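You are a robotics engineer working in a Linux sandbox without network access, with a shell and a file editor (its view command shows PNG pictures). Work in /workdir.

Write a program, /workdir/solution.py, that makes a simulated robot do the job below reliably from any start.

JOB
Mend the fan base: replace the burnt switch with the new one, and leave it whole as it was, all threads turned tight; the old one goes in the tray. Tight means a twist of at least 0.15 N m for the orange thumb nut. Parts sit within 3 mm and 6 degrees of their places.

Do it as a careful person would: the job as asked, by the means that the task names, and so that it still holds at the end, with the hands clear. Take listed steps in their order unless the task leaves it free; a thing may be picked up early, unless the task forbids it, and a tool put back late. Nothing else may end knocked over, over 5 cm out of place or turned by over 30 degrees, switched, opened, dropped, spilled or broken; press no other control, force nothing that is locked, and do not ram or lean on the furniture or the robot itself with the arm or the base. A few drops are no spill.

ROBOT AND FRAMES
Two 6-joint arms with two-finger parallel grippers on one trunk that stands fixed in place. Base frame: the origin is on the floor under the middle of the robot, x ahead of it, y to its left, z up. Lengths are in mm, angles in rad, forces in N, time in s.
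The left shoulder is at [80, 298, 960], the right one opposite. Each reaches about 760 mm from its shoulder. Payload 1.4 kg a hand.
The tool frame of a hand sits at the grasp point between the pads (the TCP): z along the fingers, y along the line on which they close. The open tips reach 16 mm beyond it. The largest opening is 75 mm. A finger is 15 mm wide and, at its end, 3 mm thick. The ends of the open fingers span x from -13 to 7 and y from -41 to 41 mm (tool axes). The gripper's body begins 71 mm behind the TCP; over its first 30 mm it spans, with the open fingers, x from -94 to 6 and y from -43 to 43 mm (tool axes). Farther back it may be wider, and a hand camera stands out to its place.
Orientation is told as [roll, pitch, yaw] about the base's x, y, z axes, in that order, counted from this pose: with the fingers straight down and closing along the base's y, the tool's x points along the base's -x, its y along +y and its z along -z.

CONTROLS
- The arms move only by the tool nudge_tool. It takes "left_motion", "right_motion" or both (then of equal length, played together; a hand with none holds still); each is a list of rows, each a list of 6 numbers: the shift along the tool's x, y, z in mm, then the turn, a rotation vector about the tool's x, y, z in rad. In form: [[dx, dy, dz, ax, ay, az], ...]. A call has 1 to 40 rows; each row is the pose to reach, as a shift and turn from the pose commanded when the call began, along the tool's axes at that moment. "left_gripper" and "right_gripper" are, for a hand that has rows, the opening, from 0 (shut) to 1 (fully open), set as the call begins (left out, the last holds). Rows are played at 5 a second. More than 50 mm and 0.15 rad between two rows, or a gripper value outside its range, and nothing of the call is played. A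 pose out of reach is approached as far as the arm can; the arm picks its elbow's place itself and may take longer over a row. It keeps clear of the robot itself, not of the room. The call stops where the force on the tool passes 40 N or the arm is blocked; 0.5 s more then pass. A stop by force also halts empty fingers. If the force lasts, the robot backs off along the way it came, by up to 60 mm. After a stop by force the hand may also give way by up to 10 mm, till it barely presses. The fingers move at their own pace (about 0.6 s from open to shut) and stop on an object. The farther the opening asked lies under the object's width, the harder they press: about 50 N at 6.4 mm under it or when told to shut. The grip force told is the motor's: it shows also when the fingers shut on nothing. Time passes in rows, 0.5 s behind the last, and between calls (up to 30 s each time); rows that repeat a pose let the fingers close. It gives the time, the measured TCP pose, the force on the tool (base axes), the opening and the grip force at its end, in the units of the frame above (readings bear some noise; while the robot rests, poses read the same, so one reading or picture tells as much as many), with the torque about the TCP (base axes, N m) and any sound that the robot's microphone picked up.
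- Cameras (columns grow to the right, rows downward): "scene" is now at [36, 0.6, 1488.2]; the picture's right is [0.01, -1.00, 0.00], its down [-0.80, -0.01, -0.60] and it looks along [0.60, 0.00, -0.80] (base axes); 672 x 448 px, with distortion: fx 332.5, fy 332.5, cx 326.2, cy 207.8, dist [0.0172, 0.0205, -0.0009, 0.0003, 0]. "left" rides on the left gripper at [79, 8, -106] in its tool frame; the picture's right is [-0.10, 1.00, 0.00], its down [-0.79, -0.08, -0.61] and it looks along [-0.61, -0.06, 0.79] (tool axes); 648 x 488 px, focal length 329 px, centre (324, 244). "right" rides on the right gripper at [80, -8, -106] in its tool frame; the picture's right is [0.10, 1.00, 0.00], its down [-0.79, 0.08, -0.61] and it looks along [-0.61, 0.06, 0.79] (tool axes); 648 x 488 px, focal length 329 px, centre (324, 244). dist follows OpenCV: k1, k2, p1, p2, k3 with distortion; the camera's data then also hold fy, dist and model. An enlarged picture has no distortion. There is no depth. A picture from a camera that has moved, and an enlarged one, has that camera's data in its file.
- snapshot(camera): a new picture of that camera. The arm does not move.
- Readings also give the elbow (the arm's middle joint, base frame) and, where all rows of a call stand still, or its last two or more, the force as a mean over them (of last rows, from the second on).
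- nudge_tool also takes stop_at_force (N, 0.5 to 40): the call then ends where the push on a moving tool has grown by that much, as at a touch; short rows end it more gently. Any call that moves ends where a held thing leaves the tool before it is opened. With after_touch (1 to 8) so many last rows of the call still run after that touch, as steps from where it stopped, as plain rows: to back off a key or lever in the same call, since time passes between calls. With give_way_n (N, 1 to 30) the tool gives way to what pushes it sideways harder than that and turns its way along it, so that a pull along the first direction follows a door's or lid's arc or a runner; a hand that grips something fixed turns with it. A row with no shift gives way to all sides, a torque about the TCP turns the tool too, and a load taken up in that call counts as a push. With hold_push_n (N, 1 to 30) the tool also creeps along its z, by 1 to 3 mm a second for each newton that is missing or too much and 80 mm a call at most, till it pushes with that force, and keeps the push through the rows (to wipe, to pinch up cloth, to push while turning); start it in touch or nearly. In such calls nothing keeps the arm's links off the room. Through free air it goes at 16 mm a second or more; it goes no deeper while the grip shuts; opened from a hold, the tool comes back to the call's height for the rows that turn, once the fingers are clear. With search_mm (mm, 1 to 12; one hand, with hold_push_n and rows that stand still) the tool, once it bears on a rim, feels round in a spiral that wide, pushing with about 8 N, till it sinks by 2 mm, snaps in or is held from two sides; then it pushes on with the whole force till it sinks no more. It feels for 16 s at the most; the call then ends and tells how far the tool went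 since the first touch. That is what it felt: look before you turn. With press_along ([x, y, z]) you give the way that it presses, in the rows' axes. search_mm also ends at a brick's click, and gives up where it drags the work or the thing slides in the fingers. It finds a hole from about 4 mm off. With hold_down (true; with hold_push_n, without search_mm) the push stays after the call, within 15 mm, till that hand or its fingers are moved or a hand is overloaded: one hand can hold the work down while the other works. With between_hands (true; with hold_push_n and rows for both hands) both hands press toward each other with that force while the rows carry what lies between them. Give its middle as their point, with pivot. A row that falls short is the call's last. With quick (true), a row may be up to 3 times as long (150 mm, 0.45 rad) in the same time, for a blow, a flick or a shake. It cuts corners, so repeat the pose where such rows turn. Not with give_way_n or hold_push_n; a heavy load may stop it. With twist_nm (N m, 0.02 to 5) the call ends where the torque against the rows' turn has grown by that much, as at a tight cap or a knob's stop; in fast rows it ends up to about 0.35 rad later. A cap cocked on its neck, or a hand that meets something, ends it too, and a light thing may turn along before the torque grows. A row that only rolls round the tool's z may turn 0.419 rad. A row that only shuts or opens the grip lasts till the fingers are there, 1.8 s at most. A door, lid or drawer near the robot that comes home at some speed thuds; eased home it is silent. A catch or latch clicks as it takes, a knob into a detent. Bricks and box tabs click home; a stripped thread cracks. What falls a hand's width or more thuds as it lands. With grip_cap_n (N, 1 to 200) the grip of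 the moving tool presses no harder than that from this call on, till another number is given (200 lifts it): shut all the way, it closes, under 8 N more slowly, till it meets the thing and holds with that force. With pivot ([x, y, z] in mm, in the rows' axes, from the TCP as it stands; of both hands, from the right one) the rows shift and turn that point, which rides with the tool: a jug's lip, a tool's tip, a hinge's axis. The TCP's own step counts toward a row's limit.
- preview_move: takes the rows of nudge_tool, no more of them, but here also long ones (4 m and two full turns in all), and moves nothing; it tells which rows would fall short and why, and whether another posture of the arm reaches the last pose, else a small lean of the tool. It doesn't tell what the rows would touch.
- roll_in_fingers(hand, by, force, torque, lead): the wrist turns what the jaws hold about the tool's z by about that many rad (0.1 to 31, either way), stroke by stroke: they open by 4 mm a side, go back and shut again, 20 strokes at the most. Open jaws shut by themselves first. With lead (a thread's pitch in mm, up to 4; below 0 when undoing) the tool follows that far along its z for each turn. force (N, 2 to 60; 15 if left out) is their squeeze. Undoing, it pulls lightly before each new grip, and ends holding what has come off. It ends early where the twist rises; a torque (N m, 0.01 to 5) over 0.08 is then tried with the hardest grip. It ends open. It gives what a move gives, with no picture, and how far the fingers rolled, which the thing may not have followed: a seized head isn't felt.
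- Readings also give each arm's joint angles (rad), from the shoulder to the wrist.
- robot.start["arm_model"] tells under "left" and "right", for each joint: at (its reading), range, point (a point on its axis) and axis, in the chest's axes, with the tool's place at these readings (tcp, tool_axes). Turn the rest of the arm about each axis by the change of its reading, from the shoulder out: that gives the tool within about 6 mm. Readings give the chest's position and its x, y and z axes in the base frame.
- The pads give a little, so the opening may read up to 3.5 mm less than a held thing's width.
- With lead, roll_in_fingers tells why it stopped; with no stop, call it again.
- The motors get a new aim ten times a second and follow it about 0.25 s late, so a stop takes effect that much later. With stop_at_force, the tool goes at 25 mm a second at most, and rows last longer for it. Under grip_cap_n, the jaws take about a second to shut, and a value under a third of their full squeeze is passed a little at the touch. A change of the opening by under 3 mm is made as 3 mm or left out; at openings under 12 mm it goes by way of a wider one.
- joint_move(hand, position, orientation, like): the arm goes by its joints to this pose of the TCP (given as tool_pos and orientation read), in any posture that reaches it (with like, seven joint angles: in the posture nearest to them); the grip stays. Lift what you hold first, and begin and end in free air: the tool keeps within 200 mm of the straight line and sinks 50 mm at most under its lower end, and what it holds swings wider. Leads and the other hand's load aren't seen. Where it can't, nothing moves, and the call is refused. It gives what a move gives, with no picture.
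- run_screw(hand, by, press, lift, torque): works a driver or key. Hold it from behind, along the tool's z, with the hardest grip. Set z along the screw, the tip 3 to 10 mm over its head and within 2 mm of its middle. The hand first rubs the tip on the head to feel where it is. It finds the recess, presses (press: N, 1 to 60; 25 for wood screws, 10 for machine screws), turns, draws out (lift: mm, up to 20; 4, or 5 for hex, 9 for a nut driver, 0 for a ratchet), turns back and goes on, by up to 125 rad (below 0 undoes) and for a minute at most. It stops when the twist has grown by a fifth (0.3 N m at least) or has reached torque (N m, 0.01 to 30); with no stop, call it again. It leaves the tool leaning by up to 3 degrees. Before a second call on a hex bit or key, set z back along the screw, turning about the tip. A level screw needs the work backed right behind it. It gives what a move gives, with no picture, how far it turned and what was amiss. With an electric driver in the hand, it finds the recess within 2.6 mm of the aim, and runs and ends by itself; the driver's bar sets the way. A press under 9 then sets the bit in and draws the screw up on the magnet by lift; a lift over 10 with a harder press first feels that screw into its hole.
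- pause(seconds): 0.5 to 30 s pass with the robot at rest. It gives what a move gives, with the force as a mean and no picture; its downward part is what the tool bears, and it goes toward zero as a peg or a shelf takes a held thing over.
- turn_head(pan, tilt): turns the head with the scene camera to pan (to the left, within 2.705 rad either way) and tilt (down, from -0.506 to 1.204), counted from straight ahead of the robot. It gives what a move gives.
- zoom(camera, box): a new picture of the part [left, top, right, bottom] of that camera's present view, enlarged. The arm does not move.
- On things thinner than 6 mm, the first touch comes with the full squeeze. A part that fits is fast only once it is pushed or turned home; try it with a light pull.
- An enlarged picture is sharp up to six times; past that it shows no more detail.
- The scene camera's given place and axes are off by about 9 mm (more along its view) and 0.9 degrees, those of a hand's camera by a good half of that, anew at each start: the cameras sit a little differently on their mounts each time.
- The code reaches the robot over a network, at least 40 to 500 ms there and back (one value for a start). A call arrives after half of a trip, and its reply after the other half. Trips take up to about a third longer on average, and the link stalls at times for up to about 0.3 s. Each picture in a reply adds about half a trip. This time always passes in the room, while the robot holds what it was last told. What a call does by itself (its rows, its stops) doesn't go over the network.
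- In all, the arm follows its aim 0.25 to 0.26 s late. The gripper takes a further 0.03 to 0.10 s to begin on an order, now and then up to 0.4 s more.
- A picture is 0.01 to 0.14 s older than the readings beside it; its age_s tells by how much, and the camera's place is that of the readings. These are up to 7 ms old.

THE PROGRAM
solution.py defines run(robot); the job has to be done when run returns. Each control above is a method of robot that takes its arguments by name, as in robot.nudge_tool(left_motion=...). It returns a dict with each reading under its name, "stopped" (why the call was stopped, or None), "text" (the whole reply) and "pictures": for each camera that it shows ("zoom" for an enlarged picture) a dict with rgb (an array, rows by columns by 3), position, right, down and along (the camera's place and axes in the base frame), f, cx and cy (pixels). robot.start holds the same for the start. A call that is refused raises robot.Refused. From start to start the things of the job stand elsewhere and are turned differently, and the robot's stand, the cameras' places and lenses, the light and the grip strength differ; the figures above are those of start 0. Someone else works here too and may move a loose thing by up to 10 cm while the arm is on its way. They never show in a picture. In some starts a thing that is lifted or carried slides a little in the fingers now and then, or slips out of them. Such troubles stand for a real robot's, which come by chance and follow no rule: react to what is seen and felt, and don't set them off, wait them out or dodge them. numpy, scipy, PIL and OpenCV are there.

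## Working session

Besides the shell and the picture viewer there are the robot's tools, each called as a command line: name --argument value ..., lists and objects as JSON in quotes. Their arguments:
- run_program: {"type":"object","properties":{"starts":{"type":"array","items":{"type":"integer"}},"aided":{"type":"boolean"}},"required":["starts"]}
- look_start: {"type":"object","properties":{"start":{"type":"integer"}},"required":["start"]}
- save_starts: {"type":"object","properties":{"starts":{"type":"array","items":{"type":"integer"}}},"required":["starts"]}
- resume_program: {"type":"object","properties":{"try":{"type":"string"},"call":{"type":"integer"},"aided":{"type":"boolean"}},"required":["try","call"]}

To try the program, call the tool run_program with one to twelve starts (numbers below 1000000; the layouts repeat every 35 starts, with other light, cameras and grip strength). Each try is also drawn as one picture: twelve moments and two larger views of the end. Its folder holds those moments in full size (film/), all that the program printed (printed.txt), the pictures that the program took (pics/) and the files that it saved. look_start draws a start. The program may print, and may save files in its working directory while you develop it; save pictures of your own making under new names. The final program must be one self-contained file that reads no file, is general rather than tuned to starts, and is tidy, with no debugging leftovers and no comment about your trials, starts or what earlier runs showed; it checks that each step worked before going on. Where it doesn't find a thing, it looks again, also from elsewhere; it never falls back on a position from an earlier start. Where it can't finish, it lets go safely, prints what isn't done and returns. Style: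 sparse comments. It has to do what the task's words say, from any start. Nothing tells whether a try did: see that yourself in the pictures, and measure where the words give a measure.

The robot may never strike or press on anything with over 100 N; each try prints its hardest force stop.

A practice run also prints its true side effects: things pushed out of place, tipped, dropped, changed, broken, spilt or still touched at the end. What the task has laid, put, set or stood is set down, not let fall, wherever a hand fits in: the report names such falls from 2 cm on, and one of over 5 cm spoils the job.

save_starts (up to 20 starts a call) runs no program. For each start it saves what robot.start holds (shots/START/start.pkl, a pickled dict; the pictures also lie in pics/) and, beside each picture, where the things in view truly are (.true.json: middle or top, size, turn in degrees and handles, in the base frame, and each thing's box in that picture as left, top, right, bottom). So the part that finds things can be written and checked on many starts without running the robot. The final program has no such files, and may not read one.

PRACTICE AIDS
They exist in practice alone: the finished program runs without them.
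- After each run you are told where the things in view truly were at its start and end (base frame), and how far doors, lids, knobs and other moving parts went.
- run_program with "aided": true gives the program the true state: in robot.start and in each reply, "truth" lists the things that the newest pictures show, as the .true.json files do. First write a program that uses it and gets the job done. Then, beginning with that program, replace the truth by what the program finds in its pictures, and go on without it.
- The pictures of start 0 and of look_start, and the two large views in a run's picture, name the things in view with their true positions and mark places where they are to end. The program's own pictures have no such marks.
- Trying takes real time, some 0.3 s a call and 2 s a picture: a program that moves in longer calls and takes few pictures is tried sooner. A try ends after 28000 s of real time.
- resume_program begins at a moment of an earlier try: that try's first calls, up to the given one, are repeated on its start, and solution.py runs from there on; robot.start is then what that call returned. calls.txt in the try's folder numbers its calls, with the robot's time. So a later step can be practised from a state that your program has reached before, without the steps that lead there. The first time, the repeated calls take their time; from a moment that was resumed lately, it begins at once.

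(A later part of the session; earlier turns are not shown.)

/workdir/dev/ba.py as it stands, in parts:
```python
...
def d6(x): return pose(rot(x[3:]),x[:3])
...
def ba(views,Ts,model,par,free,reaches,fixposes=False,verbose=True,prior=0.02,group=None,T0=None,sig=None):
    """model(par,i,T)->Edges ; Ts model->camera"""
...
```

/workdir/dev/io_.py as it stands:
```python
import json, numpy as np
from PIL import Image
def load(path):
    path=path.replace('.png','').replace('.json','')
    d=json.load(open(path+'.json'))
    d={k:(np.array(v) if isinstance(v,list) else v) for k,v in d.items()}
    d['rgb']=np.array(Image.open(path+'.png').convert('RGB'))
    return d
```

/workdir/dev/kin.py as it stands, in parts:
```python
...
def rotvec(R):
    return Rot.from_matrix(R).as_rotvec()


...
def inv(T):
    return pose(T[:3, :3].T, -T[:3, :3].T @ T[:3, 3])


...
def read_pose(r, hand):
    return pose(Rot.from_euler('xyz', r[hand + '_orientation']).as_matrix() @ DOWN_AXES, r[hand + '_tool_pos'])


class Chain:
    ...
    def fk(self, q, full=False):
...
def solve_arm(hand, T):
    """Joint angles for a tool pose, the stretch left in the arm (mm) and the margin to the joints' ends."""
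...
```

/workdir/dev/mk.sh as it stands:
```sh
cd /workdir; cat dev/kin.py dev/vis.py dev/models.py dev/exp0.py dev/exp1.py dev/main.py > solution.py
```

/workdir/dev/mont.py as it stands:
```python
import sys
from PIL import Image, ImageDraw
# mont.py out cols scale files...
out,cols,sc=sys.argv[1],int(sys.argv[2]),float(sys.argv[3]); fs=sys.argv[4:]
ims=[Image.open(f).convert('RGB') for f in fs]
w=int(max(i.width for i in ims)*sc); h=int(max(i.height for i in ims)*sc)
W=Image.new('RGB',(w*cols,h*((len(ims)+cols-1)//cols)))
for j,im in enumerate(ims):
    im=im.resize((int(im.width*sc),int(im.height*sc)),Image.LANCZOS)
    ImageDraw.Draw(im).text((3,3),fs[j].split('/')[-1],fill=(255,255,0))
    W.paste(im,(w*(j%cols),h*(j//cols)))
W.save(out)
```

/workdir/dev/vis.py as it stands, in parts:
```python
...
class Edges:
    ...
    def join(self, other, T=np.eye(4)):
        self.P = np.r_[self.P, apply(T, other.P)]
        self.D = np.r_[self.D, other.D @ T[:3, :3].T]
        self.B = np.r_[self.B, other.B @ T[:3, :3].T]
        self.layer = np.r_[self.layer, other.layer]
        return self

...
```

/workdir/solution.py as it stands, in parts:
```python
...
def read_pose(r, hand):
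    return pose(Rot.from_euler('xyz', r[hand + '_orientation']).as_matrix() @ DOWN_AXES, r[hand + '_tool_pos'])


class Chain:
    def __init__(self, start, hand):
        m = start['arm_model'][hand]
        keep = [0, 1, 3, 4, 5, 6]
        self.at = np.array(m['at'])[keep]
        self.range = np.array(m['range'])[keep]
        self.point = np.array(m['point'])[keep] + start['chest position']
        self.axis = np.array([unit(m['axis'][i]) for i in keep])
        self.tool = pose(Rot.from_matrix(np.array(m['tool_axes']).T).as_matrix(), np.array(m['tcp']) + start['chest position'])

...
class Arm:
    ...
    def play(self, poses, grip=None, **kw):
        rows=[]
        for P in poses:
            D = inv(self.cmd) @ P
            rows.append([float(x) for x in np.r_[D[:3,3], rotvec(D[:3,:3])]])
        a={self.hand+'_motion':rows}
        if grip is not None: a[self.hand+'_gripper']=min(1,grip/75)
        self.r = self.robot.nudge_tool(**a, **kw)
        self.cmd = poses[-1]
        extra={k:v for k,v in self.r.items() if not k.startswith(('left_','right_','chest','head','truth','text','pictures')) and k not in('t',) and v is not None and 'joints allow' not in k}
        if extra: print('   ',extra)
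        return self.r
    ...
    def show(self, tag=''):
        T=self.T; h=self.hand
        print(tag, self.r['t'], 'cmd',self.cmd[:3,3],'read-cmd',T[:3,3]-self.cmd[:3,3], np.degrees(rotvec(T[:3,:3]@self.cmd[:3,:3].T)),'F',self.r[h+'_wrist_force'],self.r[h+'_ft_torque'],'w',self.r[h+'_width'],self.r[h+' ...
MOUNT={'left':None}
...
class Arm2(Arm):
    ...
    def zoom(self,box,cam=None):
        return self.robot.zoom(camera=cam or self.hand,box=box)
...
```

```bash
cd /workdir; cat > dev/t5.py <<'E'
exec(open('/workdir/dev/ba.py').read())
import pickle
for st in (4,1,17,5):
    log=pickle.load(open(f'runs/007_start{st}/log.pkl','rb'))
    s=pickle.load(open(f'shots/{st}/start.pkl','rb'))
    h=log[0]['hand']; ch=Chain(s,h)
    Q=np.array([solve_arm(h,l['Tr'])[0] for l in log]); Qt=np.array([solve_arm(h,l['true'])[0] for l in log])
    mounts=np.array([(inv(read_pose(l['r'],h))@l['told'])[:3,3] for l in log])
    print(st,'mount told std',mounts.std(0),'dq mean deg',np.degrees(Qt-Q).mean(0),'std',np.degrees(Qt-Q).std(0))
    def res(x,k):
        out=[]
        for q,l in zip(Q,log):
            T=ch.fk(q+x[:6])
            if k>=1: T=T@d6(x[6:12])
            if k>=2: T=d6(x[12:18])@T
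            D=inv(T)@l['true']; out.append(np.r_[T[:3,:3]@D[:3,3],np.degrees(rotvec(D[:3,:3]))*4])
        return np.array(out)
    for k in range(3):
        pr=np.r_[[10]*6,[0.3]*3,[50]*3,[0.3]*3,[50]*3]
        r=least_squares(lambda x:np.r_[res(x,k).ravel(),x*pr],np.zeros(18)); x=r.x
        print('  ',k,'rms',res(x,k).std(0)/[1,1,1,4,4,4],'dq',np.degrees(x[:6]),'tool',x[6:9],np.degrees(x[9:12]),'base',x[12:15],np.degrees(x[15:]))
E
python3 dev/t5.py
```

```text
4 mount told std [0.4  0.59 0.21] dq mean deg [-0.91 -0.56  0.13  0.37 -1.78  0.46] std [0.2  0.18 0.27 0.34 0.17 0.22]
   0 rms [1.2  1.08 0.96 0.12 0.2  0.13] dq [-0.88 -0.52  0.15  0.31 -1.78  0.53] tool [0. 0. 0.] [0. 0. 0.] base [0. 0. 0.] [0. 0. 0.]
   1 rms [0.82 0.61 0.83 0.1  0.18 0.13] dq [-0.82 -0.45  1.01 -0.59 -1.64  0.6 ] tool [-0.66 -0.69 -4.26] [0.22 0.08 0.04] base [0. 0. 0.] [0. 0. 0.]
   2 rms [0.57 0.7  0.38 0.08 0.17 0.13] dq [-1.13  0.44  0.19 -0.34 -1.8   0.86] tool [-0.64 -0.59 -4.34] [0.19 0.1  0.02] base [ 1.78  3.52 -1.21] [-0.   -0.39 -0.59]
1 mount told std [0.34 0.76 0.14] dq mean deg [ 0.04  0.63 -1.52  1.8   0.81  0.53] std [0.15 0.27 0.52 0.26 0.2  0.16]
   0 rms [1.24 0.91 0.58 0.12 0.19 0.14] dq [ 0.04  0.48 -1.25  1.63  0.81  0.55] tool [0. 0. 0.] [0. 0. 0.] base [0. 0. 0.] [0. 0. 0.]
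   1 rms [0.81 1.07 0.61 0.13 0.13 0.14] dq [ 0.08  0.49 -0.7   1.06  0.95  0.58] tool [-0.27 -0.4  -2.61] [0.17 0.18 0.01] base [0. 0. 0.] [0. 0. 0.]
   2 rms [0.56 0.78 0.6  0.12 0.12 0.14] dq [-0.41 -0.3   0.78  0.44  0.86  0.7 ] tool [-0.33 -0.3  -1.29] [ 0.17  0.17 -0.  ] base [1.45 1.96 1.76] [ 0.08 -0.05 -0.62]
17 mount told std [0.77 0.43 0.22] dq mean deg [ 0.76  1.63 -2.81  3.1   2.52 -1.12] std [0.27 0.46 0.96 0.66 0.39 0.25]
   0 rms [1.92 1.31 1.33 0.27 0.25 0.14] dq [ 0.71  1.37 -2.28  2.75  2.47 -1.22] tool [0. 0. 0.] [0. 0. 0.] base [0. 0. 0.] [0. 0. 0.]
   1 rms [0.97 1.28 1.41 0.18 0.17 0.14] dq [ 0.7   1.78 -1.89  2.1   2.2  -1.27] tool [ 0.25  1.42 -4.55] [-0.37 -0.44 -0.08] base [0. 0. 0.] [0. 0. 0.]
   2 rms [0.78 0.62 0.58 0.17 0.17 0.14] dq [-0.75  0.16  0.38  1.64  1.94 -1.18] tool [ 0.45  1.27 -2.58] [-0.37 -0.48 -0.07] base [ 3.03  2.34 -0.51] [ 0.2 -0.2 -1.5]
5 mount told std [0.32 0.25 0.21] dq mean deg [-0.66  2.39 -3.72  4.06  0.07 -1.68] std [0.2  0.47 1.01 0.51 0.14 0.17]
   0 rms [1.73 1.31 1.23 0.12 0.16 0.19] dq [-0.67  2.09 -3.25  3.81  0.05 -1.67] tool [0. 0. 0.] [0. 0. 0.] base [0. 0. 0.] [0. 0. 0.]
   1 rms [1.23 1.44 1.17 0.13 0.18 0.19] dq [-0.73  2.   -2.22  2.8   0.03 -1.64] tool [ 0.16  0.44 -4.03] [ 0.12  0.01 -0.11] base [0. 0. 0.] [0. 0. 0.]
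   2 rms [0.64 0.96 0.48 0.11 0.16 0.18] dq [-1.91  0.17  0.55  2.01 -0.21 -1.46] tool [ 0.42  0.06 -5.17] [-0.01 -0.04 -0.06] base [ 3.16 -3.28 -1.99] [-0.22 -0.08  1.41]
```

```bash
mkdir -p /workdir/src; cd /workdir
cat > src/a_geom.py <<'E'
"""Replaces the burnt switch of the fan base. Lengths in mm, angles in rad, poses as 4 x 4 matrices."""
import cv2
import numpy as np
from scipy import ndimage
from scipy.spatial import ConvexHull
from scipy.spatial.transform import Rotation

UP = np.array([0., 0., 1.])
DEG = np.pi / 180


class Trouble(Exception):
    """A step did not work."""


# ---------------------------------------------------------------- geometry

def rot(v):
    return cv2.Rodrigues(np.array(v, float))[0]


def rotvec(R):
    return Rotation.from_matrix(R).as_rotvec()


def rz(a):
    c, s = np.cos(a), np.sin(a)
    return np.array([[c, -s, 0], [s, c, 0], [0, 0, 1.]])


def ry(a):
    c, s = np.cos(a), np.sin(a)
    return np.array([[c, 0, s], [0, 1., 0], [-s, 0, c]])


def rx(a):
    c, s = np.cos(a), np.sin(a)
    return np.array([[1., 0, 0], [0, c, -s], [0, s, c]])


def pose(R=None, p=(0, 0, 0)):
    T = np.eye(4)
    if R is not None:
        T[:3, :3] = R
    T[:3, 3] = p
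    return T


def shift(x=0., y=0., z=0.):
    return pose(None, (x, y, z))


def twist(x):
    return pose(rot(x[3:]), x[:3])


def untwist(T):
    return np.r_[T[:3, 3], rotvec(T[:3, :3])]


def inv(T):
    return pose(T[:3, :3].T, -T[:3, :3].T @ T[:3, 3])


def apply(T, P):
    return np.asarray(P, float) @ T[:3, :3].T + T[:3, 3]


def unit(v):
    return np.asarray(v, float) / np.linalg.norm(v)


def wrap(a):
    return (a + np.pi) % (2 * np.pi) - np.pi


def heading(T):
    return np.arctan2(T[1, 0] - T[0, 1], T[0, 0] + T[1, 1])


def tilt(T):
    return np.arccos(np.clip(T[2, 2], -1, 1))


def levelled(T):
    return pose(rz(heading(T)), T[:3, 3])


def gap(A, B):
    """How far apart two poses are, as a length and an angle."""
    return np.linalg.norm(A[:3, 3] - B[:3, 3]), np.linalg.norm(rotvec(A[:3, :3].T @ B[:3, :3]))


def blend(A, B, t):
    return pose(A[:3, :3] @ rot(rotvec(A[:3, :3].T @ B[:3, :3]) * t), A[:3, 3] + (B[:3, 3] - A[:3, 3]) * t)


def between(A, B, step=20., turn=0.1):
    d, a = gap(A, B)
    n = int(max(1, np.ceil(d / step), np.ceil(a / turn)))
    return [blend(A, B, i / n) for i in range(1, n + 1)]


def span(half, step):
    n = int(np.ceil(half / step - 1e-6))
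    return np.arange(-n, n + 1) * step


def grid_moves(xs=(0,), ys=(0,), zs=(0,), turns=(0,)):
    g = np.array(np.meshgrid(xs, ys, zs, turns, indexing='ij'), float).reshape(4, -1)
    M = np.tile(np.eye(4), (g.shape[1], 1, 1))
    M[:, :3, 3] = g[:3].T
    M[:, 0, 0] = M[:, 1, 1] = np.cos(g[3])
    M[:, 1, 0], M[:, 0, 1] = np.sin(g[3]), -np.sin(g[3])
    return M


def outline(hx, hy, z, cut=0., at=(0, 0)):
    """The corners of a level rectangle, anticlockwise, cut off if so asked."""
    pts = [(hx, hy - cut), (hx - cut, hy), (cut - hx, hy), (-hx, hy - cut)] if cut else [(hx, hy), (-hx, hy)]
    pts = np.r_[pts, np.negative(pts)] + at
    return np.c_[pts, np.full(len(pts), float(z))]


class Solid:
    """A convex body."""

    def __init__(self, corners, planes=None):
        self.corners = np.asarray(corners, float)
        self.planes = np.unique(ConvexHull(self.corners).equations.round(6), axis=0) if planes is None else planes
        self.middle = self.corners.mean(0)
        self.radius = np.linalg.norm(self.corners - self.middle, axis=1).max()

    def at(self, T):
        return Solid(apply(T, self.corners), self.planes @ inv(T))

    def distance(self, P):
        return (P @ self.planes[:, :3].T + self.planes[:, 3]).max(-1)

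    def hides(self, eye, P, slack=0.):
        a = self.planes[:, :3] @ eye + self.planes[:, 3] - slack
        b = (P - eye) @ self.planes[:, :3].T
        t = -a / np.where(np.abs(b) < 1e-9, 1e-9, b)
        enter = np.where(b < 0, t, 0).max(1)
        leave = np.where(b >= 0, t, 1).min(1)
        return enter < np.minimum(leave, 1)

    def skin(self, step):
        """Points all over the surface."""
        pts = [self.corners]
        for a, b, c in self.corners[ConvexHull(self.corners).simplices]:
            n = int(np.ceil(max(np.linalg.norm(b - a), np.linalg.norm(c - a), np.linalg.norm(c - b)) / step))
            i, j = np.triu_indices(n + 1)
            pts.append(a + np.outer(i / n, b - a) + np.outer(1 - j / n, c - a))
        pts = np.concatenate(pts)
        return pts[np.unique(np.round(pts / (0.7 * step)), axis=0, return_index=True)[1]]


def block(hx, hy, z0, z1, at=(0, 0), cut=0.):
    return Solid(np.r_[outline(hx, hy, z0, cut, at), outline(hx, hy, z1, cut, at)])


def post(r, z0, z1, at=(0, 0)):
    return block(r, r, z0, z1, at, 0.586 * r)


def placed(solids, T):
    return [s.at(T) for s in solids]


def clearance(P, solids, enough=30.):
    """The least distance from the points to the solids, up to enough."""
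    best = enough
    middle = (P.min(0) + P.max(0)) / 2
    radius = np.linalg.norm(P.max(0) - middle)
    for s in solids:
        if s.distance(middle) < radius + best:
            best = min(best, s.distance(P).min())
    return best
E
cat > src/b_kin.py <<'E'


# ---------------------------------------------------------------- the robot's build

SIDE = {'left': 1., 'right': -1.}
FINGERS_DOWN = np.diag([-1., 1., -1.])
Q_LOW = np.array([-2.583, -1.536, 0.035, -1.536, 0.035, -2.059])
Q_HIGH = np.array([3.019, 2.059, 3.054, 1.536, 3.107, 2.059])
UPPER_ARM, FOREARM, FOREARM_ANGLE, WRIST = 264., np.hypot(245, 60), np.arctan2(60, 245), 74.
WRIST_TO_TCP = np.array([44., 0., 166.3])
TOLD_MOUNT = {'left': pose(rot([-0.4962, -0.5473, 1.6021]), [79.47, 7.77, -105.6]),
              'right': pose(rot([-0.5332, -0.4836, 1.4159]), [79.47, -7.77, -105.6])}


def shoulder(hand):
    return np.array([60., 300. * SIDE[hand], 960.])


def tool_axes(yaw, lean=0.):
    """Fingers down and turned by yaw, with their tips leaning ahead by lean."""
    return rz(yaw) @ ry(-lean) @ FINGERS_DOWN


def arm_points(hand, q):
    """The tool's pose, and the places of the elbow and the two wrist joints."""
    s = SIDE[hand]
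    A = rz(-s * q[0])
    rise = np.pi / 2 - q[1]
    fore = rise - q[2] + FOREARM_ANGLE
    pitch = q[1] + q[2] + q[3] - np.pi / 2
    links = np.array([[20 + UPPER_ARM * np.cos(rise), 0, UPPER_ARM * np.sin(rise)],
                      [FOREARM * np.cos(fore), 0, FOREARM * np.sin(fore)],
                      [WRIST * np.cos(pitch), 0, -WRIST * np.sin(pitch)]])
    joints = shoulder(hand) + np.cumsum(links, 0) @ A.T
    R = A @ ry(pitch - np.pi / 2) @ rx(s * (q[4] - np.pi / 2)) @ rz(s * q[5]) @ FINGERS_DOWN
    return pose(R, joints[2] + R @ WRIST_TO_TCP), joints


def forward(hand, q):
    return arm_points(hand, q)[0]


def solve_arm(hand, T):
    """The joint angles for a tool pose, and how much farther the arm could stretch."""
    s = SIDE[hand]
    w = T[:3, 3] - T[:3, :3] @ WRIST_TO_TCP - shoulder(hand)
    azimuth = np.arctan2(w[1], w[0])
    L = rz(-azimuth) @ T[:3, :3]
    pitch = np.arctan2(-L[2, 2], L[0, 2])
    x, z = np.hypot(w[0], w[1]) - 20. - WRIST * np.cos(pitch), w[2] + WRIST * np.sin(pitch)
    d = np.hypot(x, z)
    bend = np.arccos(np.clip((d * d - UPPER_ARM ** 2 - FOREARM ** 2) / (2 * UPPER_ARM * FOREARM), -1, 1))
    lift = np.pi / 2 - np.arctan2(z, x) - np.arctan2(FOREARM * np.sin(bend), UPPER_ARM + FOREARM * np.cos(bend))
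    elbow = bend + FOREARM_ANGLE
    hinge = np.array([-np.sin(pitch), 0, -np.cos(pitch)])
    q = [-s * azimuth, lift, elbow, pitch - lift - elbow + np.pi / 2, np.pi / 2 + s * np.arcsin(np.clip(L[1, 2], -1, 1)),
         s * np.arctan2(hinge @ L[:, 1], hinge @ L[:, 0])]
    return np.array(q), UPPER_ARM + FOREARM - d


def jacobian(hand, q):
    """The tool's motion, in its own axes, for each joint's."""
    back = inv(forward(hand, q))
    return np.array([untwist(back @ forward(hand, q + 1e-4 * e)) / 1e-4 for e in np.eye(6)]).T


# z, the back edge's x, and the thickness
FINGER_PROFILE = [(16., -4.5, 3.), (-10., -30., 7.5), (-34., -55., 17.), (-49., -94., 25.), (-66., -94., 25.)]


def finger_piece(a, b, side):
    return Solid([(x, side * y, z) for z, back, thick in (a, b) for x in (back, 6.5) for y in (0, thick)])


FINGER = {side: [finger_piece(a, b, side) for a, b in zip(FINGER_PROFILE, FINGER_PROFILE[1:])] for side in (1, -1)}
FINGER_SKIN = {side: np.concatenate([s.skin(step) for s, step in zip(FINGER[side], (4, 6, 9, 14))]) for side in (1, -1)}
PALM = [block(50, 45, -101, -62, (-44, 0)), post(32, -170, -101, (-44, 0))]
PALM_SKIN = np.concatenate([s.skin(14) for s in PALM + [block(50, 8, -128, -112, (30, 0))]])
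CAMERA_SKIN = block(16, 16, -24, 4).skin(8)


def hand_solids(width):
    return PALM + [s.at(shift(y=side * width / 2)) for side in (1, -1) for s in FINGER[side]]


def hand_skin(hand, width):
    return np.concatenate([FINGER_SKIN[1] + [0, width / 2, 0], FINGER_SKIN[-1] - [0, width / 2, 0], PALM_SKIN,
                           apply(TOLD_MOUNT[hand], CAMERA_SKIN)])
E
cat > dev/t1.py <<'E'
exec(open('src/a_geom.py').read()); exec(open('src/b_kin.py').read())
import time
np.set_printoptions(precision=3,suppress=True,linewidth=200)
for h in ('left','right'):
    for k in range(2):
        q=np.array([0,0.5,np.pi/2,1,np.pi/2,0])+np.random.uniform(-.4,.4,6)
        print(q, solve_arm(h,forward(h,q)))
print(hand_skin('left',30).shape)
t=time.time()
for i in range(1000): solve_arm(h,forward(h,q))
print(time.time()-t)
E
python3 dev/t1.py; python3 - <<'E'
from PIL import Image
a=Image.open('/workdir/shots/9/pics/000_scene.png').crop((40,100,220,240)).resize((900,700),Image.BICUBIC).point(lambda v:255*(v/255)**0.6); a.save('/workdir/dev/a.png')
E
```

```text
[0.291 0.499 1.822 0.642 1.556 0.037] (array([0.291, 0.499, 1.822, 0.642, 1.556, 0.037]), np.float64(153.13550385211158))
[ 0.257  0.777  1.849  0.736  1.337 -0.276] (array([ 0.257,  0.777,  1.849,  0.736,  1.337, -0.276]), np.float64(158.19059495324302))
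[-0.193  0.707  1.272  0.644  1.203 -0.005] (array([-0.193,  0.707,  1.272,  0.644,  1.203, -0.005]), np.float64(67.12420472180668))
[-0.136  0.211  1.381  1.233  1.201  0.18 ] (array([-0.136,  0.211,  1.381,  1.233,  1.201,  0.18 ]), np.float64(81.69895026972279))
(2288, 3)
0.05688834190368652
```

View /workdir/dev/a.png

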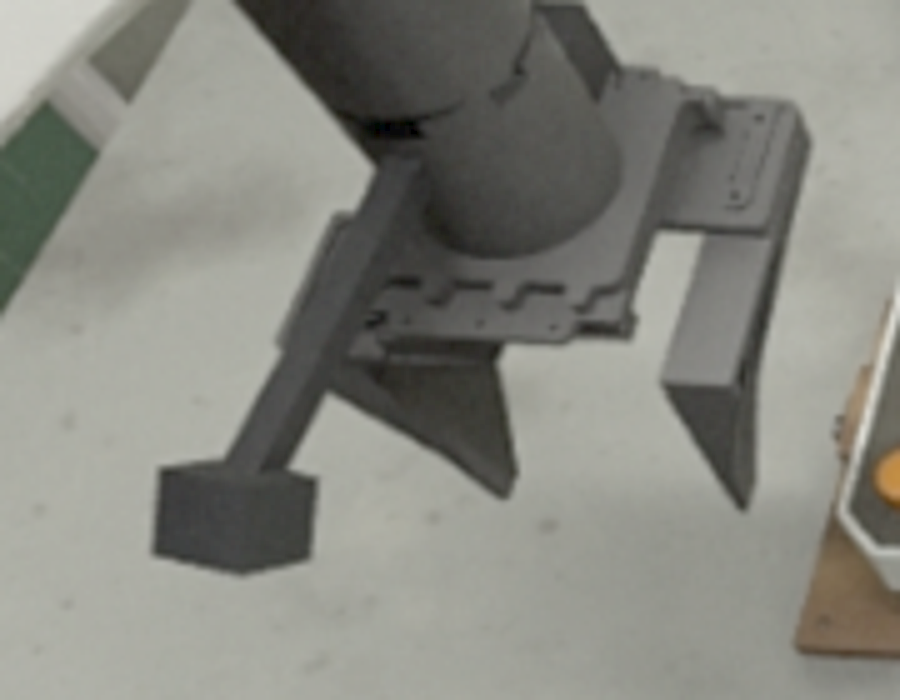

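```bash
cd /workdir; cat > dev/t6.py <<'E'
exec(open('src/a_geom.py').read()); exec(open('src/b_kin.py').read())
lay=[(530,100,0),(530,150,0),(480,50,0),(530,200,0),(480,150,0),(430,100,0),(380,150,0),(445,-163,-45),(375,-163,-45)]
for x,y,a in lay:
  F=pose(rz(a*DEG),[x,y,740])
  for k,n in enumerate([(-56,68),(56,-68)]):
    obs=placed([block(18.5,56,80,121),post(13,80,100,(-n[0],-n[1]))],F)
    flat=placed([block(90,100,0,81)],F)
    for hand in('left','right'):
      out=[]
      for lean in range(0,50,5):
        ok=[]
        yaws=np.arange(-180,181,5)
        for yaw in yaws:
            R=tool_axes(yaw*DEG,lean*DEG); G=np.array([1,0,9.])
            zz=82+7*np.cos(lean*DEG)+5.5*np.sin(lean*DEG)
            T=pose(R,apply(F,[n[0],n[1],zz])-R@G)
            good=True
            for dz in (0,20):
                q,st=solve_arm(hand,shift(z=dz)@T)
                good&=st>4 and np.minimum(q-Q_LOW,Q_HIGH-q).min()>0.08
            if good:
                P=apply(T,hand_skin(hand,36))
                good=clearance(P,obs)>3 and clearance(P[-50:],obs+flat)>6
            ok.append(good)
        lab,m=ndimage.label(ok)
        if m:
            b=np.argmax(np.bincount(lab)[1:])+1; ys=yaws[lab==b]; out.append(f'{lean}:{ys[0]}..{ys[-1]}')
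      if out: print((x,y,a),k,hand,' '.join(out))
E
time python3 dev/t6.py
```

```text
(530, 100, 0) 0 left 0:45..100 5:40..95 10:40..95 15:-50..15 20:-125..90 25:-120..85 30:-120..85 35:-115..80 40:-115..80 45:-110..75
(530, 100, 0) 0 right 40:20..80 45:10..80
(530, 100, 0) 1 left 30:-55..0 35:-40..5 40:-40..0 45:-35..-15
(530, 100, 0) 1 right 40:45..65 45:50..75
(530, 150, 0) 0 left 0:45..105 5:40..105 10:40..100 15:-50..15 20:-120..95 25:-115..90 30:-115..90 35:-110..85 40:-105..85 45:-105..80
(530, 150, 0) 0 right 45:40..60
(530, 150, 0) 1 left 25:-50..5 30:-60..20 35:-40..5 40:-40..0 45:-35..-15
(530, 150, 0) 1 right 45:50..60
(480, 50, 0) 0 left 0:-145..-90 5:-140..-85 10:-140..-80 15:-50..15 20:-135..80 25:-130..80 30:-130..75 35:-125..70 40:-120..70 45:-120..65
(480, 50, 0) 0 right 20:35..60 25:0..90 30:-10..90 35:-15..85 40:-15..85 45:-20..80
(480, 50, 0) 1 left 25:-55..-10 30:-60..10 35:-40..5 40:-40..0 45:-35..-15
(480, 50, 0) 1 right 20:15..45 25:-15..25 30:-25..20 35:50..95 40:45..95 45:50..100
(530, 200, 0) 0 left 0:45..110 5:40..110 10:40..110 15:-50..15 20:-110..105 25:-110..90 30:-105..90 35:-105..85 40:-100..85 45:-95..80
(530, 200, 0) 1 left 20:-40..5 25:-65..25 30:-60..20 35:-40..5 40:-40..0 45:-35..-15
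(480, 150, 0) 0 left 0:45..105 5:40..100 10:40..100 15:-50..15 20:-120..95 25:-115..90 30:-115..90 35:-110..85 40:-105..80 45:-105..80
(480, 150, 0) 0 right 40:30..80 45:20..80
(480, 150, 0) 1 left 0:85..90 15:-80..30 20:-95..45 25:-65..25 30:-60..20 35:-40..5 40:-40..0 45:-35..-15
(480, 150, 0) 1 right 35:50..65 40:45..80 45:50..85
(430, 100, 0) 0 left 0:-140..-90 5:-140..-85 10:-135..-80 15:-50..15 20:-130..85 25:-125..80 30:-125..80 35:-120..75 40:-115..70 45:-110..65
(430, 100, 0) 0 right 25:20..90 30:5..90 35:0..85 40:-5..85 45:-10..80
(430, 100, 0) 1 left 0:50..85 5:40..80 10:-140..75 15:-125..60 20:-120..60 25:-65..25 30:-60..20 35:-40..5 40:-40..0 45:-35..-15
(430, 100, 0) 1 right 20:-10..85 25:45..100 30:50..105 35:50..110 40:45..110 45:50..110
(380, 150, 0) 0 left 0:45..100 5:40..100 10:40..95 15:-50..15 20:-125..90 25:-120..85 30:-115..80 35:-110..75 40:-110..75 45:-105..70
(380, 150, 0) 0 right 30:25..90 35:15..85 40:10..85 45:5..80
(380, 150, 0) 1 left 0:-135..85 5:-140..85 10:-140..80 15:-140..80 20:-140..75 25:-65..25 30:-60..20 35:-40..5 40:-40..0 45:-125..-100
(380, 150, 0) 1 right 20:-10..100 25:45..110 30:50..115 35:50..115 40:45..120 45:50..120
(445, -163, -45) 0 left 20:-85..-5 25:-100..15 30:-110..20 35:-110..25 40:-115..25 45:-115..30
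(445, -163, -45) 0 right 0:0..145 5:-5..145 10:-5..140 15:-5..140 20:-80..135 25:-75..45 30:-75..45 35:-70..40 40:-65..40 45:-60..35
(445, -163, -45) 1 right 0:-110..45 5:-105..50 10:-105..55 15:-100..60 20:-100..115 25:0..110 30:5..110 35:5..105 40:0..100 45:5..100
(375, -163, -45) 0 left 0:25..65 5:0..65 10:-5..65 15:-95..-30 20:-145..45 25:-140..40 30:-140..40 35:-135..40 40:-135..35 45:-135..35
(375, -163, -45) 0 right 0:0..150 5:-5..150 10:-5..145 15:-5..145 20:-70..140 25:-70..45 30:-65..45 35:-65..40 40:-60..40 45:-55..35
(375, -163, -45) 1 left 40:-85..-45 45:-80..-60
(375, -163, -45) 1 right 0:-110..45 5:-105..50 10:-105..55 15:-100..60 20:-95..115 25:0..110 30:5..110 35:5..105 40:0..100 45:5..95
real	0m5.784s
user	0m5.939s
sys	0m0.044s
```

```bash
cd /workdir; cat > src/c_vis.py <<'E'


# ---------------------------------------------------------------- pictures

LAYERS = {'grey': lambda r, g, b: (r + g + b) / 3, 'warm': lambda r, g, b: r - b, 'blue': lambda r, g, b: b - r,
          'red': lambda r, g, b: r - g, 'pale': lambda r, g, b: np.minimum(r, b)}


class View:
    """A picture. told is the camera's place as the robot gives it, cam the best estimate of it."""

    def __init__(self, pic):
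        self.rgb = np.ascontiguousarray(pic['rgb'])
        self.f, self.c = float(pic['f']), np.array([pic['cx'], pic['cy']], float) - 0.5
        if pic.get('dist') is not None:
            lens = np.array([[self.f, 0, self.c[0]], [0, pic.get('fy', self.f), self.c[1]], [0, 0, 1]])
            flat = lens.copy()
            flat[1, 1] = self.f
            self.rgb = cv2.undistort(self.rgb, lens, np.array(pic['dist'], float), None, flat)
        self.h, self.w = self.rgb.shape[:2]
        axes = np.c_[pic['right'], pic['down'], pic['along']]
        self.told = pose(Rotation.from_matrix(axes).as_matrix(), pic['position'])
        self.cam = self.told
        self.hand = []
        self.cache = {}

    def project(self, Pc):
        Pc = np.asarray(Pc, float)
        return Pc[..., :2] / np.maximum(Pc[..., 2:], 1.) * self.f + self.c

    def pixel(self, P):
        return self.project(apply(inv(self.cam), P))

    def on_plane(self, uv, z):
        uv = (np.asarray(uv, float) - self.c) / self.f
        d = np.concatenate([uv, np.ones(uv.shape[:-1] + (1,))], -1) @ self.cam[:3, :3].T
        return self.cam[:3, 3] + d * ((z - self.cam[2, 3]) / np.minimum(d[..., 2:], -1e-3))

    def inside(self, uv, margin=2):
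        return (uv > margin).all(-1) & (uv < np.array([self.w, self.h]) - 1 - margin).all(-1)

    def shows(self, Pc, blockers=()):
        """Which points, given in the camera's frame, are in plain sight."""
        seen = self.inside(self.project(Pc)) & (Pc[:, 2] > 10)
        for s in self.hand:
            seen &= ~s.hides(np.zeros(3), Pc, 0.5)
        for s in blockers:
            seen &= ~s.hides(np.zeros(3), Pc, -0.3)
        return seen

    def layer(self, name):
        if name not in self.cache:
            self.cache[name] = LAYERS[name](*cv2.GaussianBlur(self.rgb.astype(np.float32), (0, 0), 0.7).transpose(2, 0, 1))
        return self.cache[name]

    def slopes(self, name, blur):
        if (name, blur) not in self.cache:
            im = cv2.GaussianBlur(self.layer(name), (0, 0), blur)
            g = np.dstack([cv2.Sobel(im, cv2.CV_32F, 1, 0), cv2.Sobel(im, cv2.CV_32F, 0, 1)]) * (blur / 8)
            self.cache[name, blur] = g / (np.linalg.norm(g, axis=2, keepdims=True) + 4)
        return self.cache[name, blur]

    def sample(self, name, uv):
        uv = np.asarray(uv, np.float32)
        flat = uv.reshape(-1, uv.shape[-2], 2)
        return cv2.remap(self.layer(name), flat[..., 0], flat[..., 1], cv2.INTER_LINEAR,
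                         borderMode=cv2.BORDER_REPLICATE).reshape(uv.shape[:-1])


class Edges:
    """Points along a thing's edges: place, direction, the side on which the layer is higher, and that layer."""

    def __init__(self):
        self.P, self.D, self.B, self.layer = np.zeros((0, 3)), np.zeros((0, 3)), np.zeros((0, 3)), np.zeros(0, 'U6')

    def add(self, P, D, B, layer):
        self.P = np.r_[self.P, P]
        self.D = np.r_[self.D, np.broadcast_to(D, P.shape)]
        self.B = np.r_[self.B, np.broadcast_to(B, P.shape)]
        self.layer = np.r_[self.layer, np.broadcast_to(layer, len(P))]
        return self

    def line(self, a, b, high=(0, 0, 0), layer='grey', n=8):
        a, b = np.array(a, float), np.array(b, float)
        t = (np.arange(n)[:, None] + 0.75) / (n + 0.5)
        return self.add(a + (b - a) * t, unit(b - a), np.array(high, float), layer)

    def loop(self, corners, inward, layer='grey', step=4.):
        """A level outline; inward is 1 if the inside is higher, -1 if lower, 0 if it may be either."""
        for a, b in zip(corners, np.roll(corners, -1, 0)):
            self.line(a, b, inward * np.cross(UP, unit(b - a)), layer, max(2, int(np.linalg.norm(b - a) / step + 0.3)))
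        return self

    def ring(self, middle, r, inward, layer='grey', n=24):
        a = np.arange(n) * 2 * np.pi / n
        out = np.c_[np.cos(a), np.sin(a), 0 * a]
        return self.add(middle + r * out, np.cross(UP, out), -inward * out, layer)

    def join(self, other, T=np.eye(4)):
        return self.add(apply(T, other.P), other.D @ T[:3, :3].T, other.B @ T[:3, :3].T, other.layer)

    def only(self, keep):
        return Edges().add(self.P[keep], self.D[keep], self.B[keep], self.layer[keep])

    def seen(self, view, T, blockers=()):
        """The part in plain sight, with the thing at T and the blockers in the camera's frame."""
        return self.only(view.shows(apply(T, self.P), blockers))


def match_edges(view, e, T, reach):
    """For each point: the best step in the picture within reach, the edge's normal and a weight."""
    Pc = apply(T, e.P)
    uv = view.project(Pc)
    t = view.project(Pc + e.D @ T[:3, :3].T * 0.1) - uv
    t /= np.maximum(np.linalg.norm(t, axis=1, keepdims=True), 1e-9)
    n = np.c_[-t[:, 1], t[:, 0]]
    sign = np.sign(((view.project(Pc + e.B @ T[:3, :3].T * 0.1) - uv) * n).sum(1))[:, None]
    s = span(np.ceil(reach) + 1, 0.5)
    grid = uv[:, None, None] + span(1.5, 1.5)[:, None, None] * t[:, None, None] + s[:, None] * n[:, None, None]
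    profile = np.zeros((len(uv), len(s)))
    for name in set(e.layer):
        profile[e.layer == name] = view.sample(name, grid[e.layer == name]).mean(1)
    g, s = profile[:, 2:] - profile[:, :-2], s[1:-1]
    g = np.where(sign == 0, np.abs(g), g * sign) * view.inside(uv)[:, None]
    peak = np.zeros_like(g)
    peak[:, 1:-1] = g[:, 1:-1] * ((g[:, 1:-1] >= g[:, :-2]) & (g[:, 1:-1] > g[:, 2:]) & (g[:, 1:-1] > 2))
    i, j = np.arange(len(g)), np.argmax(np.sqrt(np.abs(peak)) * np.exp(-0.5 * (s / reach) ** 2), 1)
    top, j = peak[i, j], np.clip(j, 1, len(s) - 2)
    a, b, c = g[i, j - 1], g[i, j], g[i, j + 1]
    off = s[j] + np.clip(0.25 * (a - c) / np.minimum(a - 2 * b + c, -1e-6), -0.5, 0.5)
    return uv + n * off[:, None], n, top / (top + 8.)


class Fit:
    """Moves a model (T takes it to the camera's frame) onto the picture's edges.

    spread is the covariance of the twist from the pose that was expected."""

    def __init__(self, view, e, T, reaches, spread, expected=None):
        expected = T if expected is None else expected
        stiff = np.linalg.inv(np.diag(np.square(spread)) if np.ndim(spread) == 1 else spread)
        self.T, self.share, self.count, self.info = T, 0., 0, np.zeros((6, 6))
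        if len(e.P) < 6:
            return
        for reach in reaches:
            q, n, w = match_edges(view, e, T, reach)
            scale = max(0.5, reach / 3)
            for _ in range(3):
                Pc = apply(T, e.P)
                r = ((view.project(Pc) - q) * n).sum(1)
                G = np.c_[n, -(n * Pc[:, :2]).sum(1) / Pc[:, 2]] * (view.f / Pc[:, 2:]) @ T[:3, :3]
                J = np.c_[G, np.cross(e.P, G)]
                weight = w / (1 + (r / scale) ** 2) ** 2 / (4 * scale ** 2)
                self.info = J.T @ (J * weight[:, None])
                T = T @ twist(np.linalg.solve(self.info + stiff, -J.T @ (weight * r) - stiff @ untwist(inv(expected) @ T)))
        self.good = (np.abs(r) < max(0.8, reaches[-1] / 3)) & (w > 0)
        self.T, self.share, self.count = T, self.good.mean(), int(self.good.sum())


def score_poses(view, e, Ts, blur=1.5):
    """How well the model's edges agree with the picture at each of many poses, from 0 to 1."""
    if len(e.P) == 0:
        return np.zeros(len(Ts))
    scores = []
    P, D, B = (x.astype(np.float32) for x in (e.P, e.D, e.B))
    for chunk in np.array_split(np.asarray(Ts, np.float32), 1 + len(Ts) * max(len(P), 16) // 300000):
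        Rt = chunk[:, :3, :3].transpose(0, 2, 1)
        Pc, Dc, Bc = P @ Rt + chunk[:, None, :3, 3], D @ Rt, B @ Rt
        xy = Pc[..., :2] / np.maximum(Pc[..., 2:], 1)
        t = Dc[..., :2] - xy * Dc[..., 2:]
        n = t[..., ::-1] * np.float32([-1, 1]) / (np.linalg.norm(t, axis=2, keepdims=True) + 1e-9)
        sign = np.sign((n * (Bc[..., :2] - xy * Bc[..., 2:])).sum(2))
        uv = (xy * view.f + view.c).astype(np.float32)
        total = 0
        for name in set(e.layer):
            k = e.layer == name
            s = (cv2.remap(view.slopes(name, blur), uv[:, k, 0], uv[:, k, 1], cv2.INTER_LINEAR) * n[:, k]).sum(2)
            total = total + (np.where(sign[:, k] == 0, s, np.maximum(s * sign[:, k], 0)) ** 2).sum(1)
        scores.append(total / len(P))
    return np.concatenate(scores)


def best_pose(view, e, Ts, blur=1.5, most=120):
    thinned = e.only(np.arange(len(e.P)) % (1 + len(e.P) // most) == 0)
    return Ts[score_poses(view, thinned, Ts, blur).argmax()]


def finger_edges(width):
    e = Edges()
    for side in (1, -1):
        flip, out = np.array([1, side, 1]), np.array([0, side, 0])
        for a, b, sign, n in [((5.9, 3.45, 13), (5.85, 6.88, -6), 1, 10), ((6.23, 8.51, -13), (6.21, 19.86, -40), 1, 14),
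                              ((6.57, 0.03, 17.13), (-4.64, -0.06, 17.09), -1, 5),
                              ((-4.64, -0.06, 17.09), (-17.05, 0.01, 4), -1, 8), ((-17.05, 0.01, 4), (-31.94, 0.94, -13), -1, 12)]:
            e.line(a * flip + out * width / 2, b * flip + out * width / 2, sign * out, n=n)
        e.line((6.57, side * (width / 2 + 0.3), 16), (6.57, side * (width / 2 + 2.2), 16), UP, n=3)
    return e


def find_mount(view, hand, width):
    """Where a hand's camera truly sits in the tool frame, from the outline of the fingers."""
    e, told = finger_edges(width), inv(TOLD_MOUNT[hand])
    T = best_pose(view, e, grid_moves(span(14, 1), span(14, 1), span(24, 3)) @ told)
    fit = Fit(view, e, T, [4, 3, 2, 2], (8, 8, 8, .007, .007, .007), told)
    return inv(fit.T), fit.share
E
cat > src/e_arm.py <<'E'


# ---------------------------------------------------------------- one arm

def adjoint(T):
    R, p = T[:3, :3], T[:3, 3]
    return np.block([[R, np.cross(p, R.T).T], [np.zeros((3, 3)), R]])


class Arm:
    """Moves an arm by true poses. Its readings are off by joint angles and a shift, which pictures keep track of."""

    def __init__(self, robot, hand):
        self.robot, self.hand = robot, hand
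        self.mount = TOLD_MOUNT[hand]
        self.error = np.zeros(9)
        self.doubt = np.diag(np.square([.02, .02, .02, .04, .04, .04, 4, 4, 4]))
        self.fixed_at = None
        self.take(robot.start)
        self.cmd = self.reading

    def take(self, reply):
        h = self.hand
        self.reply = reply
        self.reading = pose(Rotation.from_euler('xyz', reply[h + '_orientation']).as_matrix() @ FINGERS_DOWN, reply[h + '_tool_pos'])
        self.width = reply[h + '_width']
        self.force = np.array(reply.get(h + '_mean force', reply[h + '_wrist_force']), float)
        self.torque = np.array(reply[h + '_ft_torque'], float)

    def true_of(self, reading):
        return shift(*self.error[6:]) @ forward(self.hand, solve_arm(self.hand, reading)[0] + self.error[:6])

    def joints_for(self, T):
        return solve_arm(self.hand, shift(*-self.error[6:]) @ T)[0] - self.error[:6]

    def reading_for(self, T):
        return forward(self.hand, self.joints_for(T))

    @property
    def pose(self):
        return self.true_of(self.reading)

    def spare(self, T):
        """Positive if the arm reaches T with some stretch and some travel of each joint left."""
        q, stretch = solve_arm(self.hand, shift(*-self.error[6:]) @ T)
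        q = q - self.error[:6]
        bend = q[2] - FOREARM_ANGLE
        return min((stretch - 2) / 100, bend - 0.12, np.minimum(q - Q_LOW, Q_HIGH - q).min() - 0.04)

    def send(self, commands, grip=None, **options):
        """Plays commanded poses; gives why the call was stopped, if it was."""
        for i in range(0, len(commands), 40):
            part = commands[i:i + 40]
            call = {self.hand + '_motion': [untwist(inv(self.cmd) @ P).tolist() for P in part]}
            if grip is not None:
                call[self.hand + '_gripper'] = float(np.clip(grip / 75, 0, 1))
            reply = self.robot.nudge_tool(**call, **options)
            self.take(reply)
            short = any(k.startswith(self.hand) and 'out of reach' in k for k in reply)
            self.cmd = self.reading if reply['stopped'] or short else part[-1]
            trace('send', self, len(part), grip, options)  # DEV
            if reply['stopped'] or short:
                return reply['stopped'] or 'out of reach'
        return None

    def follow(self, poses, grip=None, wait=0, rest=0, step=20., turn=0.1, **options):
        """Goes through true poses on straight lines, after wait rows and before rest rows of standing still."""
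        commands = [self.cmd] * wait
        last = self.cmd
        for T in poses:
            commands += between(last, self.reading_for(T), step, turn)
            last = commands[-1]
        return self.send(commands + [last] * rest, grip, **options)

    def grip(self, width, **options):
        self.send([self.cmd] * 2, width, **options)

    def settle(self, T, point=(0, 0, 0), near=0.6, tries=4):
        """Trims the command until the readings put the given point of the tool where T has it."""
        for _ in range(tries):
            now = self.pose
            miss = apply(T, point) - apply(now, point)
            lean = rotvec(T[:3, :3] @ now[:3, :3].T)
            if np.linalg.norm(miss) < near and np.linalg.norm(lean) < 0.8 * DEG:
                break
            R = rot(0.7 * lean) @ self.cmd[:3, :3]
            self.send(between(self.cmd, pose(R, apply(self.cmd, point) + 0.8 * miss - R @ point)) * 1)
        return np.linalg.norm(apply(T, point) - apply(self.pose, point))

    def picture(self, box=None):
        if box is None:
            view = View(self.robot.snapshot(camera=self.hand)['pictures'][self.hand])
        else:
            view = View(self.robot.zoom(camera=self.hand, box=[int(x) for x in box])['pictures']['zoom'])
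        self.reading = view.reading = view.told @ inv(TOLD_MOUNT[self.hand])
        view.cam = self.pose @ self.mount
        view.hand = placed(hand_solids(self.width), inv(self.mount))
        return view

    def sight(self, view, edges, place, blockers=()):
        """Corrects the arm's error by a fixed thing in the view: edges and blockers in its frame, at place."""
        doubt = self.doubt.copy()
        if self.fixed_at is not None:
            d, a = gap(self.fixed_at, view.reading)
            far = 0.3 + min(d / 100 + a, 2.)
            doubt += np.diag(np.square([.0025] * 6 + [0.6] * 3)) * far
        tool = self.true_of(view.reading)
        q = solve_arm(self.hand, view.reading)[0] + self.error[:6]
        J = -adjoint(inv(place) @ tool) @ np.c_[jacobian(self.hand, q), np.r_[tool[:3, :3].T, np.zeros((3, 3))]]
        spread = J @ doubt @ J.T
        expected = inv(tool @ self.mount) @ place
        e = edges.seen(view, expected, placed(blockers, expected))
        T = expected
        wide = np.sqrt(spread[0, 0] + spread[1, 1]) > 6
        if wide:
            T = best_pose(view, e, expected @ grid_moves(span(30, 3), span(30, 3), span(12, 6), span(.08, .04)), 3)
            T = Fit(view, e, T, [12, 10, 6], spread * 9, expected).T
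        else:
            T = best_pose(view, e, expected @ grid_moves(span(6, 1.5), span(6, 1.5), span(3, 3)), 2)
        fit = Fit(view, edges.seen(view, T, placed(blockers, T)), T, [6, 4, 2, 2], spread * 2, expected)
        trace('sight', self, view, fit, expected)  # DEV
        if fit.count < 40 or fit.share < 0.4:
            return False
        goal = place @ inv(fit.T) @ inv(self.mount)
        gain = doubt @ J.T @ np.linalg.inv(spread)
        for _ in range(3):
            self.error += gain @ untwist(inv(place) @ self.true_of(view.reading) @ inv(goal) @ place)
        self.doubt = np.linalg.inv(np.linalg.inv(doubt) + J.T @ np.linalg.inv(np.linalg.inv(fit.info + 1e-9 * np.eye(6)) + spread * 1e-3) @ J)
        self.fixed_at = view.reading
        view.cam = self.true_of(view.reading) @ self.mount
        return True
E
cat > dev/devlog.py <<'E'


import pickle, time
np.set_printoptions(precision=2,suppress=True,linewidth=220)
LOGF=open('log.txt','w')
FDEV=[np.eye(4)]
def log(*a):
    print(*a,file=LOGF,flush=True)
def rel(T):
    D=inv(FDEV[0])@T
    return D[:3,3]
def trace(kind,arm,*a):
    if kind=='send':
        r=arm.reply
        extra={k:v for k,v in r.items() if not k.startswith(('left_','right_','chest','head','truth','text','pictures')) and k!='t' and v is not None and 'joints allow' not in k}
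        log(f"  {r['t']:.1f} {arm.hand[0]} n{a[0]} g{a[1]}",'at',rel(arm.pose).round(1),'lag',(arm.reading[:3,3]-arm.cmd[:3,3]).round(1),np.degrees(rotvec(arm.reading[:3,:3]@arm.cmd[:3,:3].T)).round(1),'F',arm.force.round(1),'M',arm.torque,'w',arm.width,r[arm.hand+'_finger_force'],a[2] or '',extra or '')
    elif kind=='sight':
        view,fit,exp=a
        d=inv(view.cam@fit.T)@view.cam@exp
        tool=arm.true_of(view.reading); new=view.cam@exp@inv(fit.T)@inv(arm.mount)
        log('  sight',arm.hand[0],round(fit.share,2),fit.count,'change',(new[:3,3]-tool[:3,3]).round(1),np.degrees(rotvec(new[:3,:3]@tool[:3,:3].T)).round(2),'at',rel(new).round(1))
def truth(robot,name,cam='scene'):
    r=robot.snapshot(camera=cam)
    log('   truth',[(t['name'],t.get('centre'),t['size'],t['yaw'],t.get('tilt'),t.get('foot_top_z')) for t in r.get('truth',[]) if name in t['name']])
    return r
E
cat > dev/main.py <<'E'
BASE_EDGES=Edges().loop(outline(90,100,81,20),1,'pale').loop(outline(87,97,81,18.24),-1,'pale').loop(outline(105,135,12),1,'warm',8)
BLOCK=[block(86,96,25,79,cut=18),block(18.5,56,80,121)]
def nutpose(F,n,yaw,lean,dz=0):
    R=tool_axes(yaw,lean); G=np.array([1,0,9.])
    zz=82+7*np.cos(lean)+5.5*np.sin(lean)+dz
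    return pose(R,apply(F,[n[0],n[1],zz])-R@G)
def run(robot):
    F=pose(None,[380,150,740]); FDEV[0]=F
    A=Arm(robot,'left')
    A.mount,sh=find_mount(View(robot.start['pictures']['left']),'left',75); log(A.mount[:3,3],sh)
    look=lambda:A.sight(A.picture(),BASE_EDGES,F,BLOCK)
    A.follow([pose(tool_axes(0),[330,200,930])],rest=2,step=30); look()
    # touch test
    T=F@pose(tool_axes(80*DEG),[-55,-30,110]); A.follow([shift(z=40)@T,T],grip=0,rest=2); look(); A.settle(T); look()
    for z in range(102,88,-2):
        A.follow([F@pose(tool_axes(80*DEG),[-55,-30,z])],rest=2)
    look()
    A.follow([shift(z=40)@T],grip=38)
    n=(-56,68); lean=20*DEG
    for yaw in (45,-45):
        T=nutpose(F,n,yaw*DEG,lean,25); A.follow([T],rest=2); look()
    T=nutpose(F,n,-45*DEG,lean); A.follow([T],rest=1); look(); A.settle(T)
    for k in range(14):
        log('stroke',k)
        A.grip(0,grip_cap_n=30)
        A.follow([nutpose(F,n,y*DEG,lean,k*0.25) for y in np.linspace(-45,45,13)[1:]],turn=0.149,rest=1)
        T=A.pose
        A.send([shift(z=7)@A.cmd]*2); up=A.pose[2,3]-T[2,3]; log('up',up)
        truth(robot,'nut')
        if up>5: break
        A.send([shift(z=-7)@A.cmd]*1)
        A.follow([nutpose(F,n,y*DEG,lean,k*0.25) for y in np.linspace(45,-45,13)[1:]],grip=38,wait=3,turn=0.149,rest=1)
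    A.follow([shift(z=25)@A.pose],rest=1); look()
    A.picture([224,140,440,300]); truth(robot,'')
E
cat > dev/mk.sh <<'E'
cd /workdir; cat src/*.py dev/devlog.py dev/main.py > solution.py
E
sh dev/mk.sh
```

```text
(no output)
```

run_program --starts '[4]' --aided true

```text
start 4: the program ran to its end; ended at 195 s after 116 calls; force stops 0; side effects: none; picture: runs/008_start4/film.png
truly, at the start (base frame, mm): black base cover middle [380.0, 150.0, 838.0], turned -90.0 degrees; new switch middle [375.0, -29.0, 748.0], turned 51.0 degrees; orange thumb nut middle [324.0, 218.0, 828.0], turned -90.0 degrees; orange thumb nut middle [436.0, 82.0, 828.0], turned -90.0 degrees; scrap top [470.0, -150.0, 744.0], turned -90.0 degrees; tray middle [470.0, -150.0, 754.0], turned -90.0 degrees; switch block middle [270.0, -90.0, 745.0], turned -90.0 degrees; leaflet middle [617.0, 256.0, 873.0], turned -81.0 degrees
truly, at the end (base frame, mm): black base cover middle [380.0, 150.0, 838.0], turned -90.0 degrees; new switch middle [375.0, -29.0, 748.0], turned 51.0 degrees; orange thumb nut middle [324.0, 218.0, 830.0], turned 16.0 degrees; orange thumb nut middle [436.0, 82.0, 828.0], turned -90.0 degrees; scrap top [470.0, -150.0, 744.0], turned -90.0 degrees; tray middle [470.0, -150.0, 754.0], turned -90.0 degrees; switch block middle [270.0, -90.0, 745.0], turned -90.0 degrees; leaflet middle [617.0, 256.0, 873.0], turned -81.0 degrees; bulb housing middle [360.0, -698.0, 781.0], turned -65.0 degrees
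```

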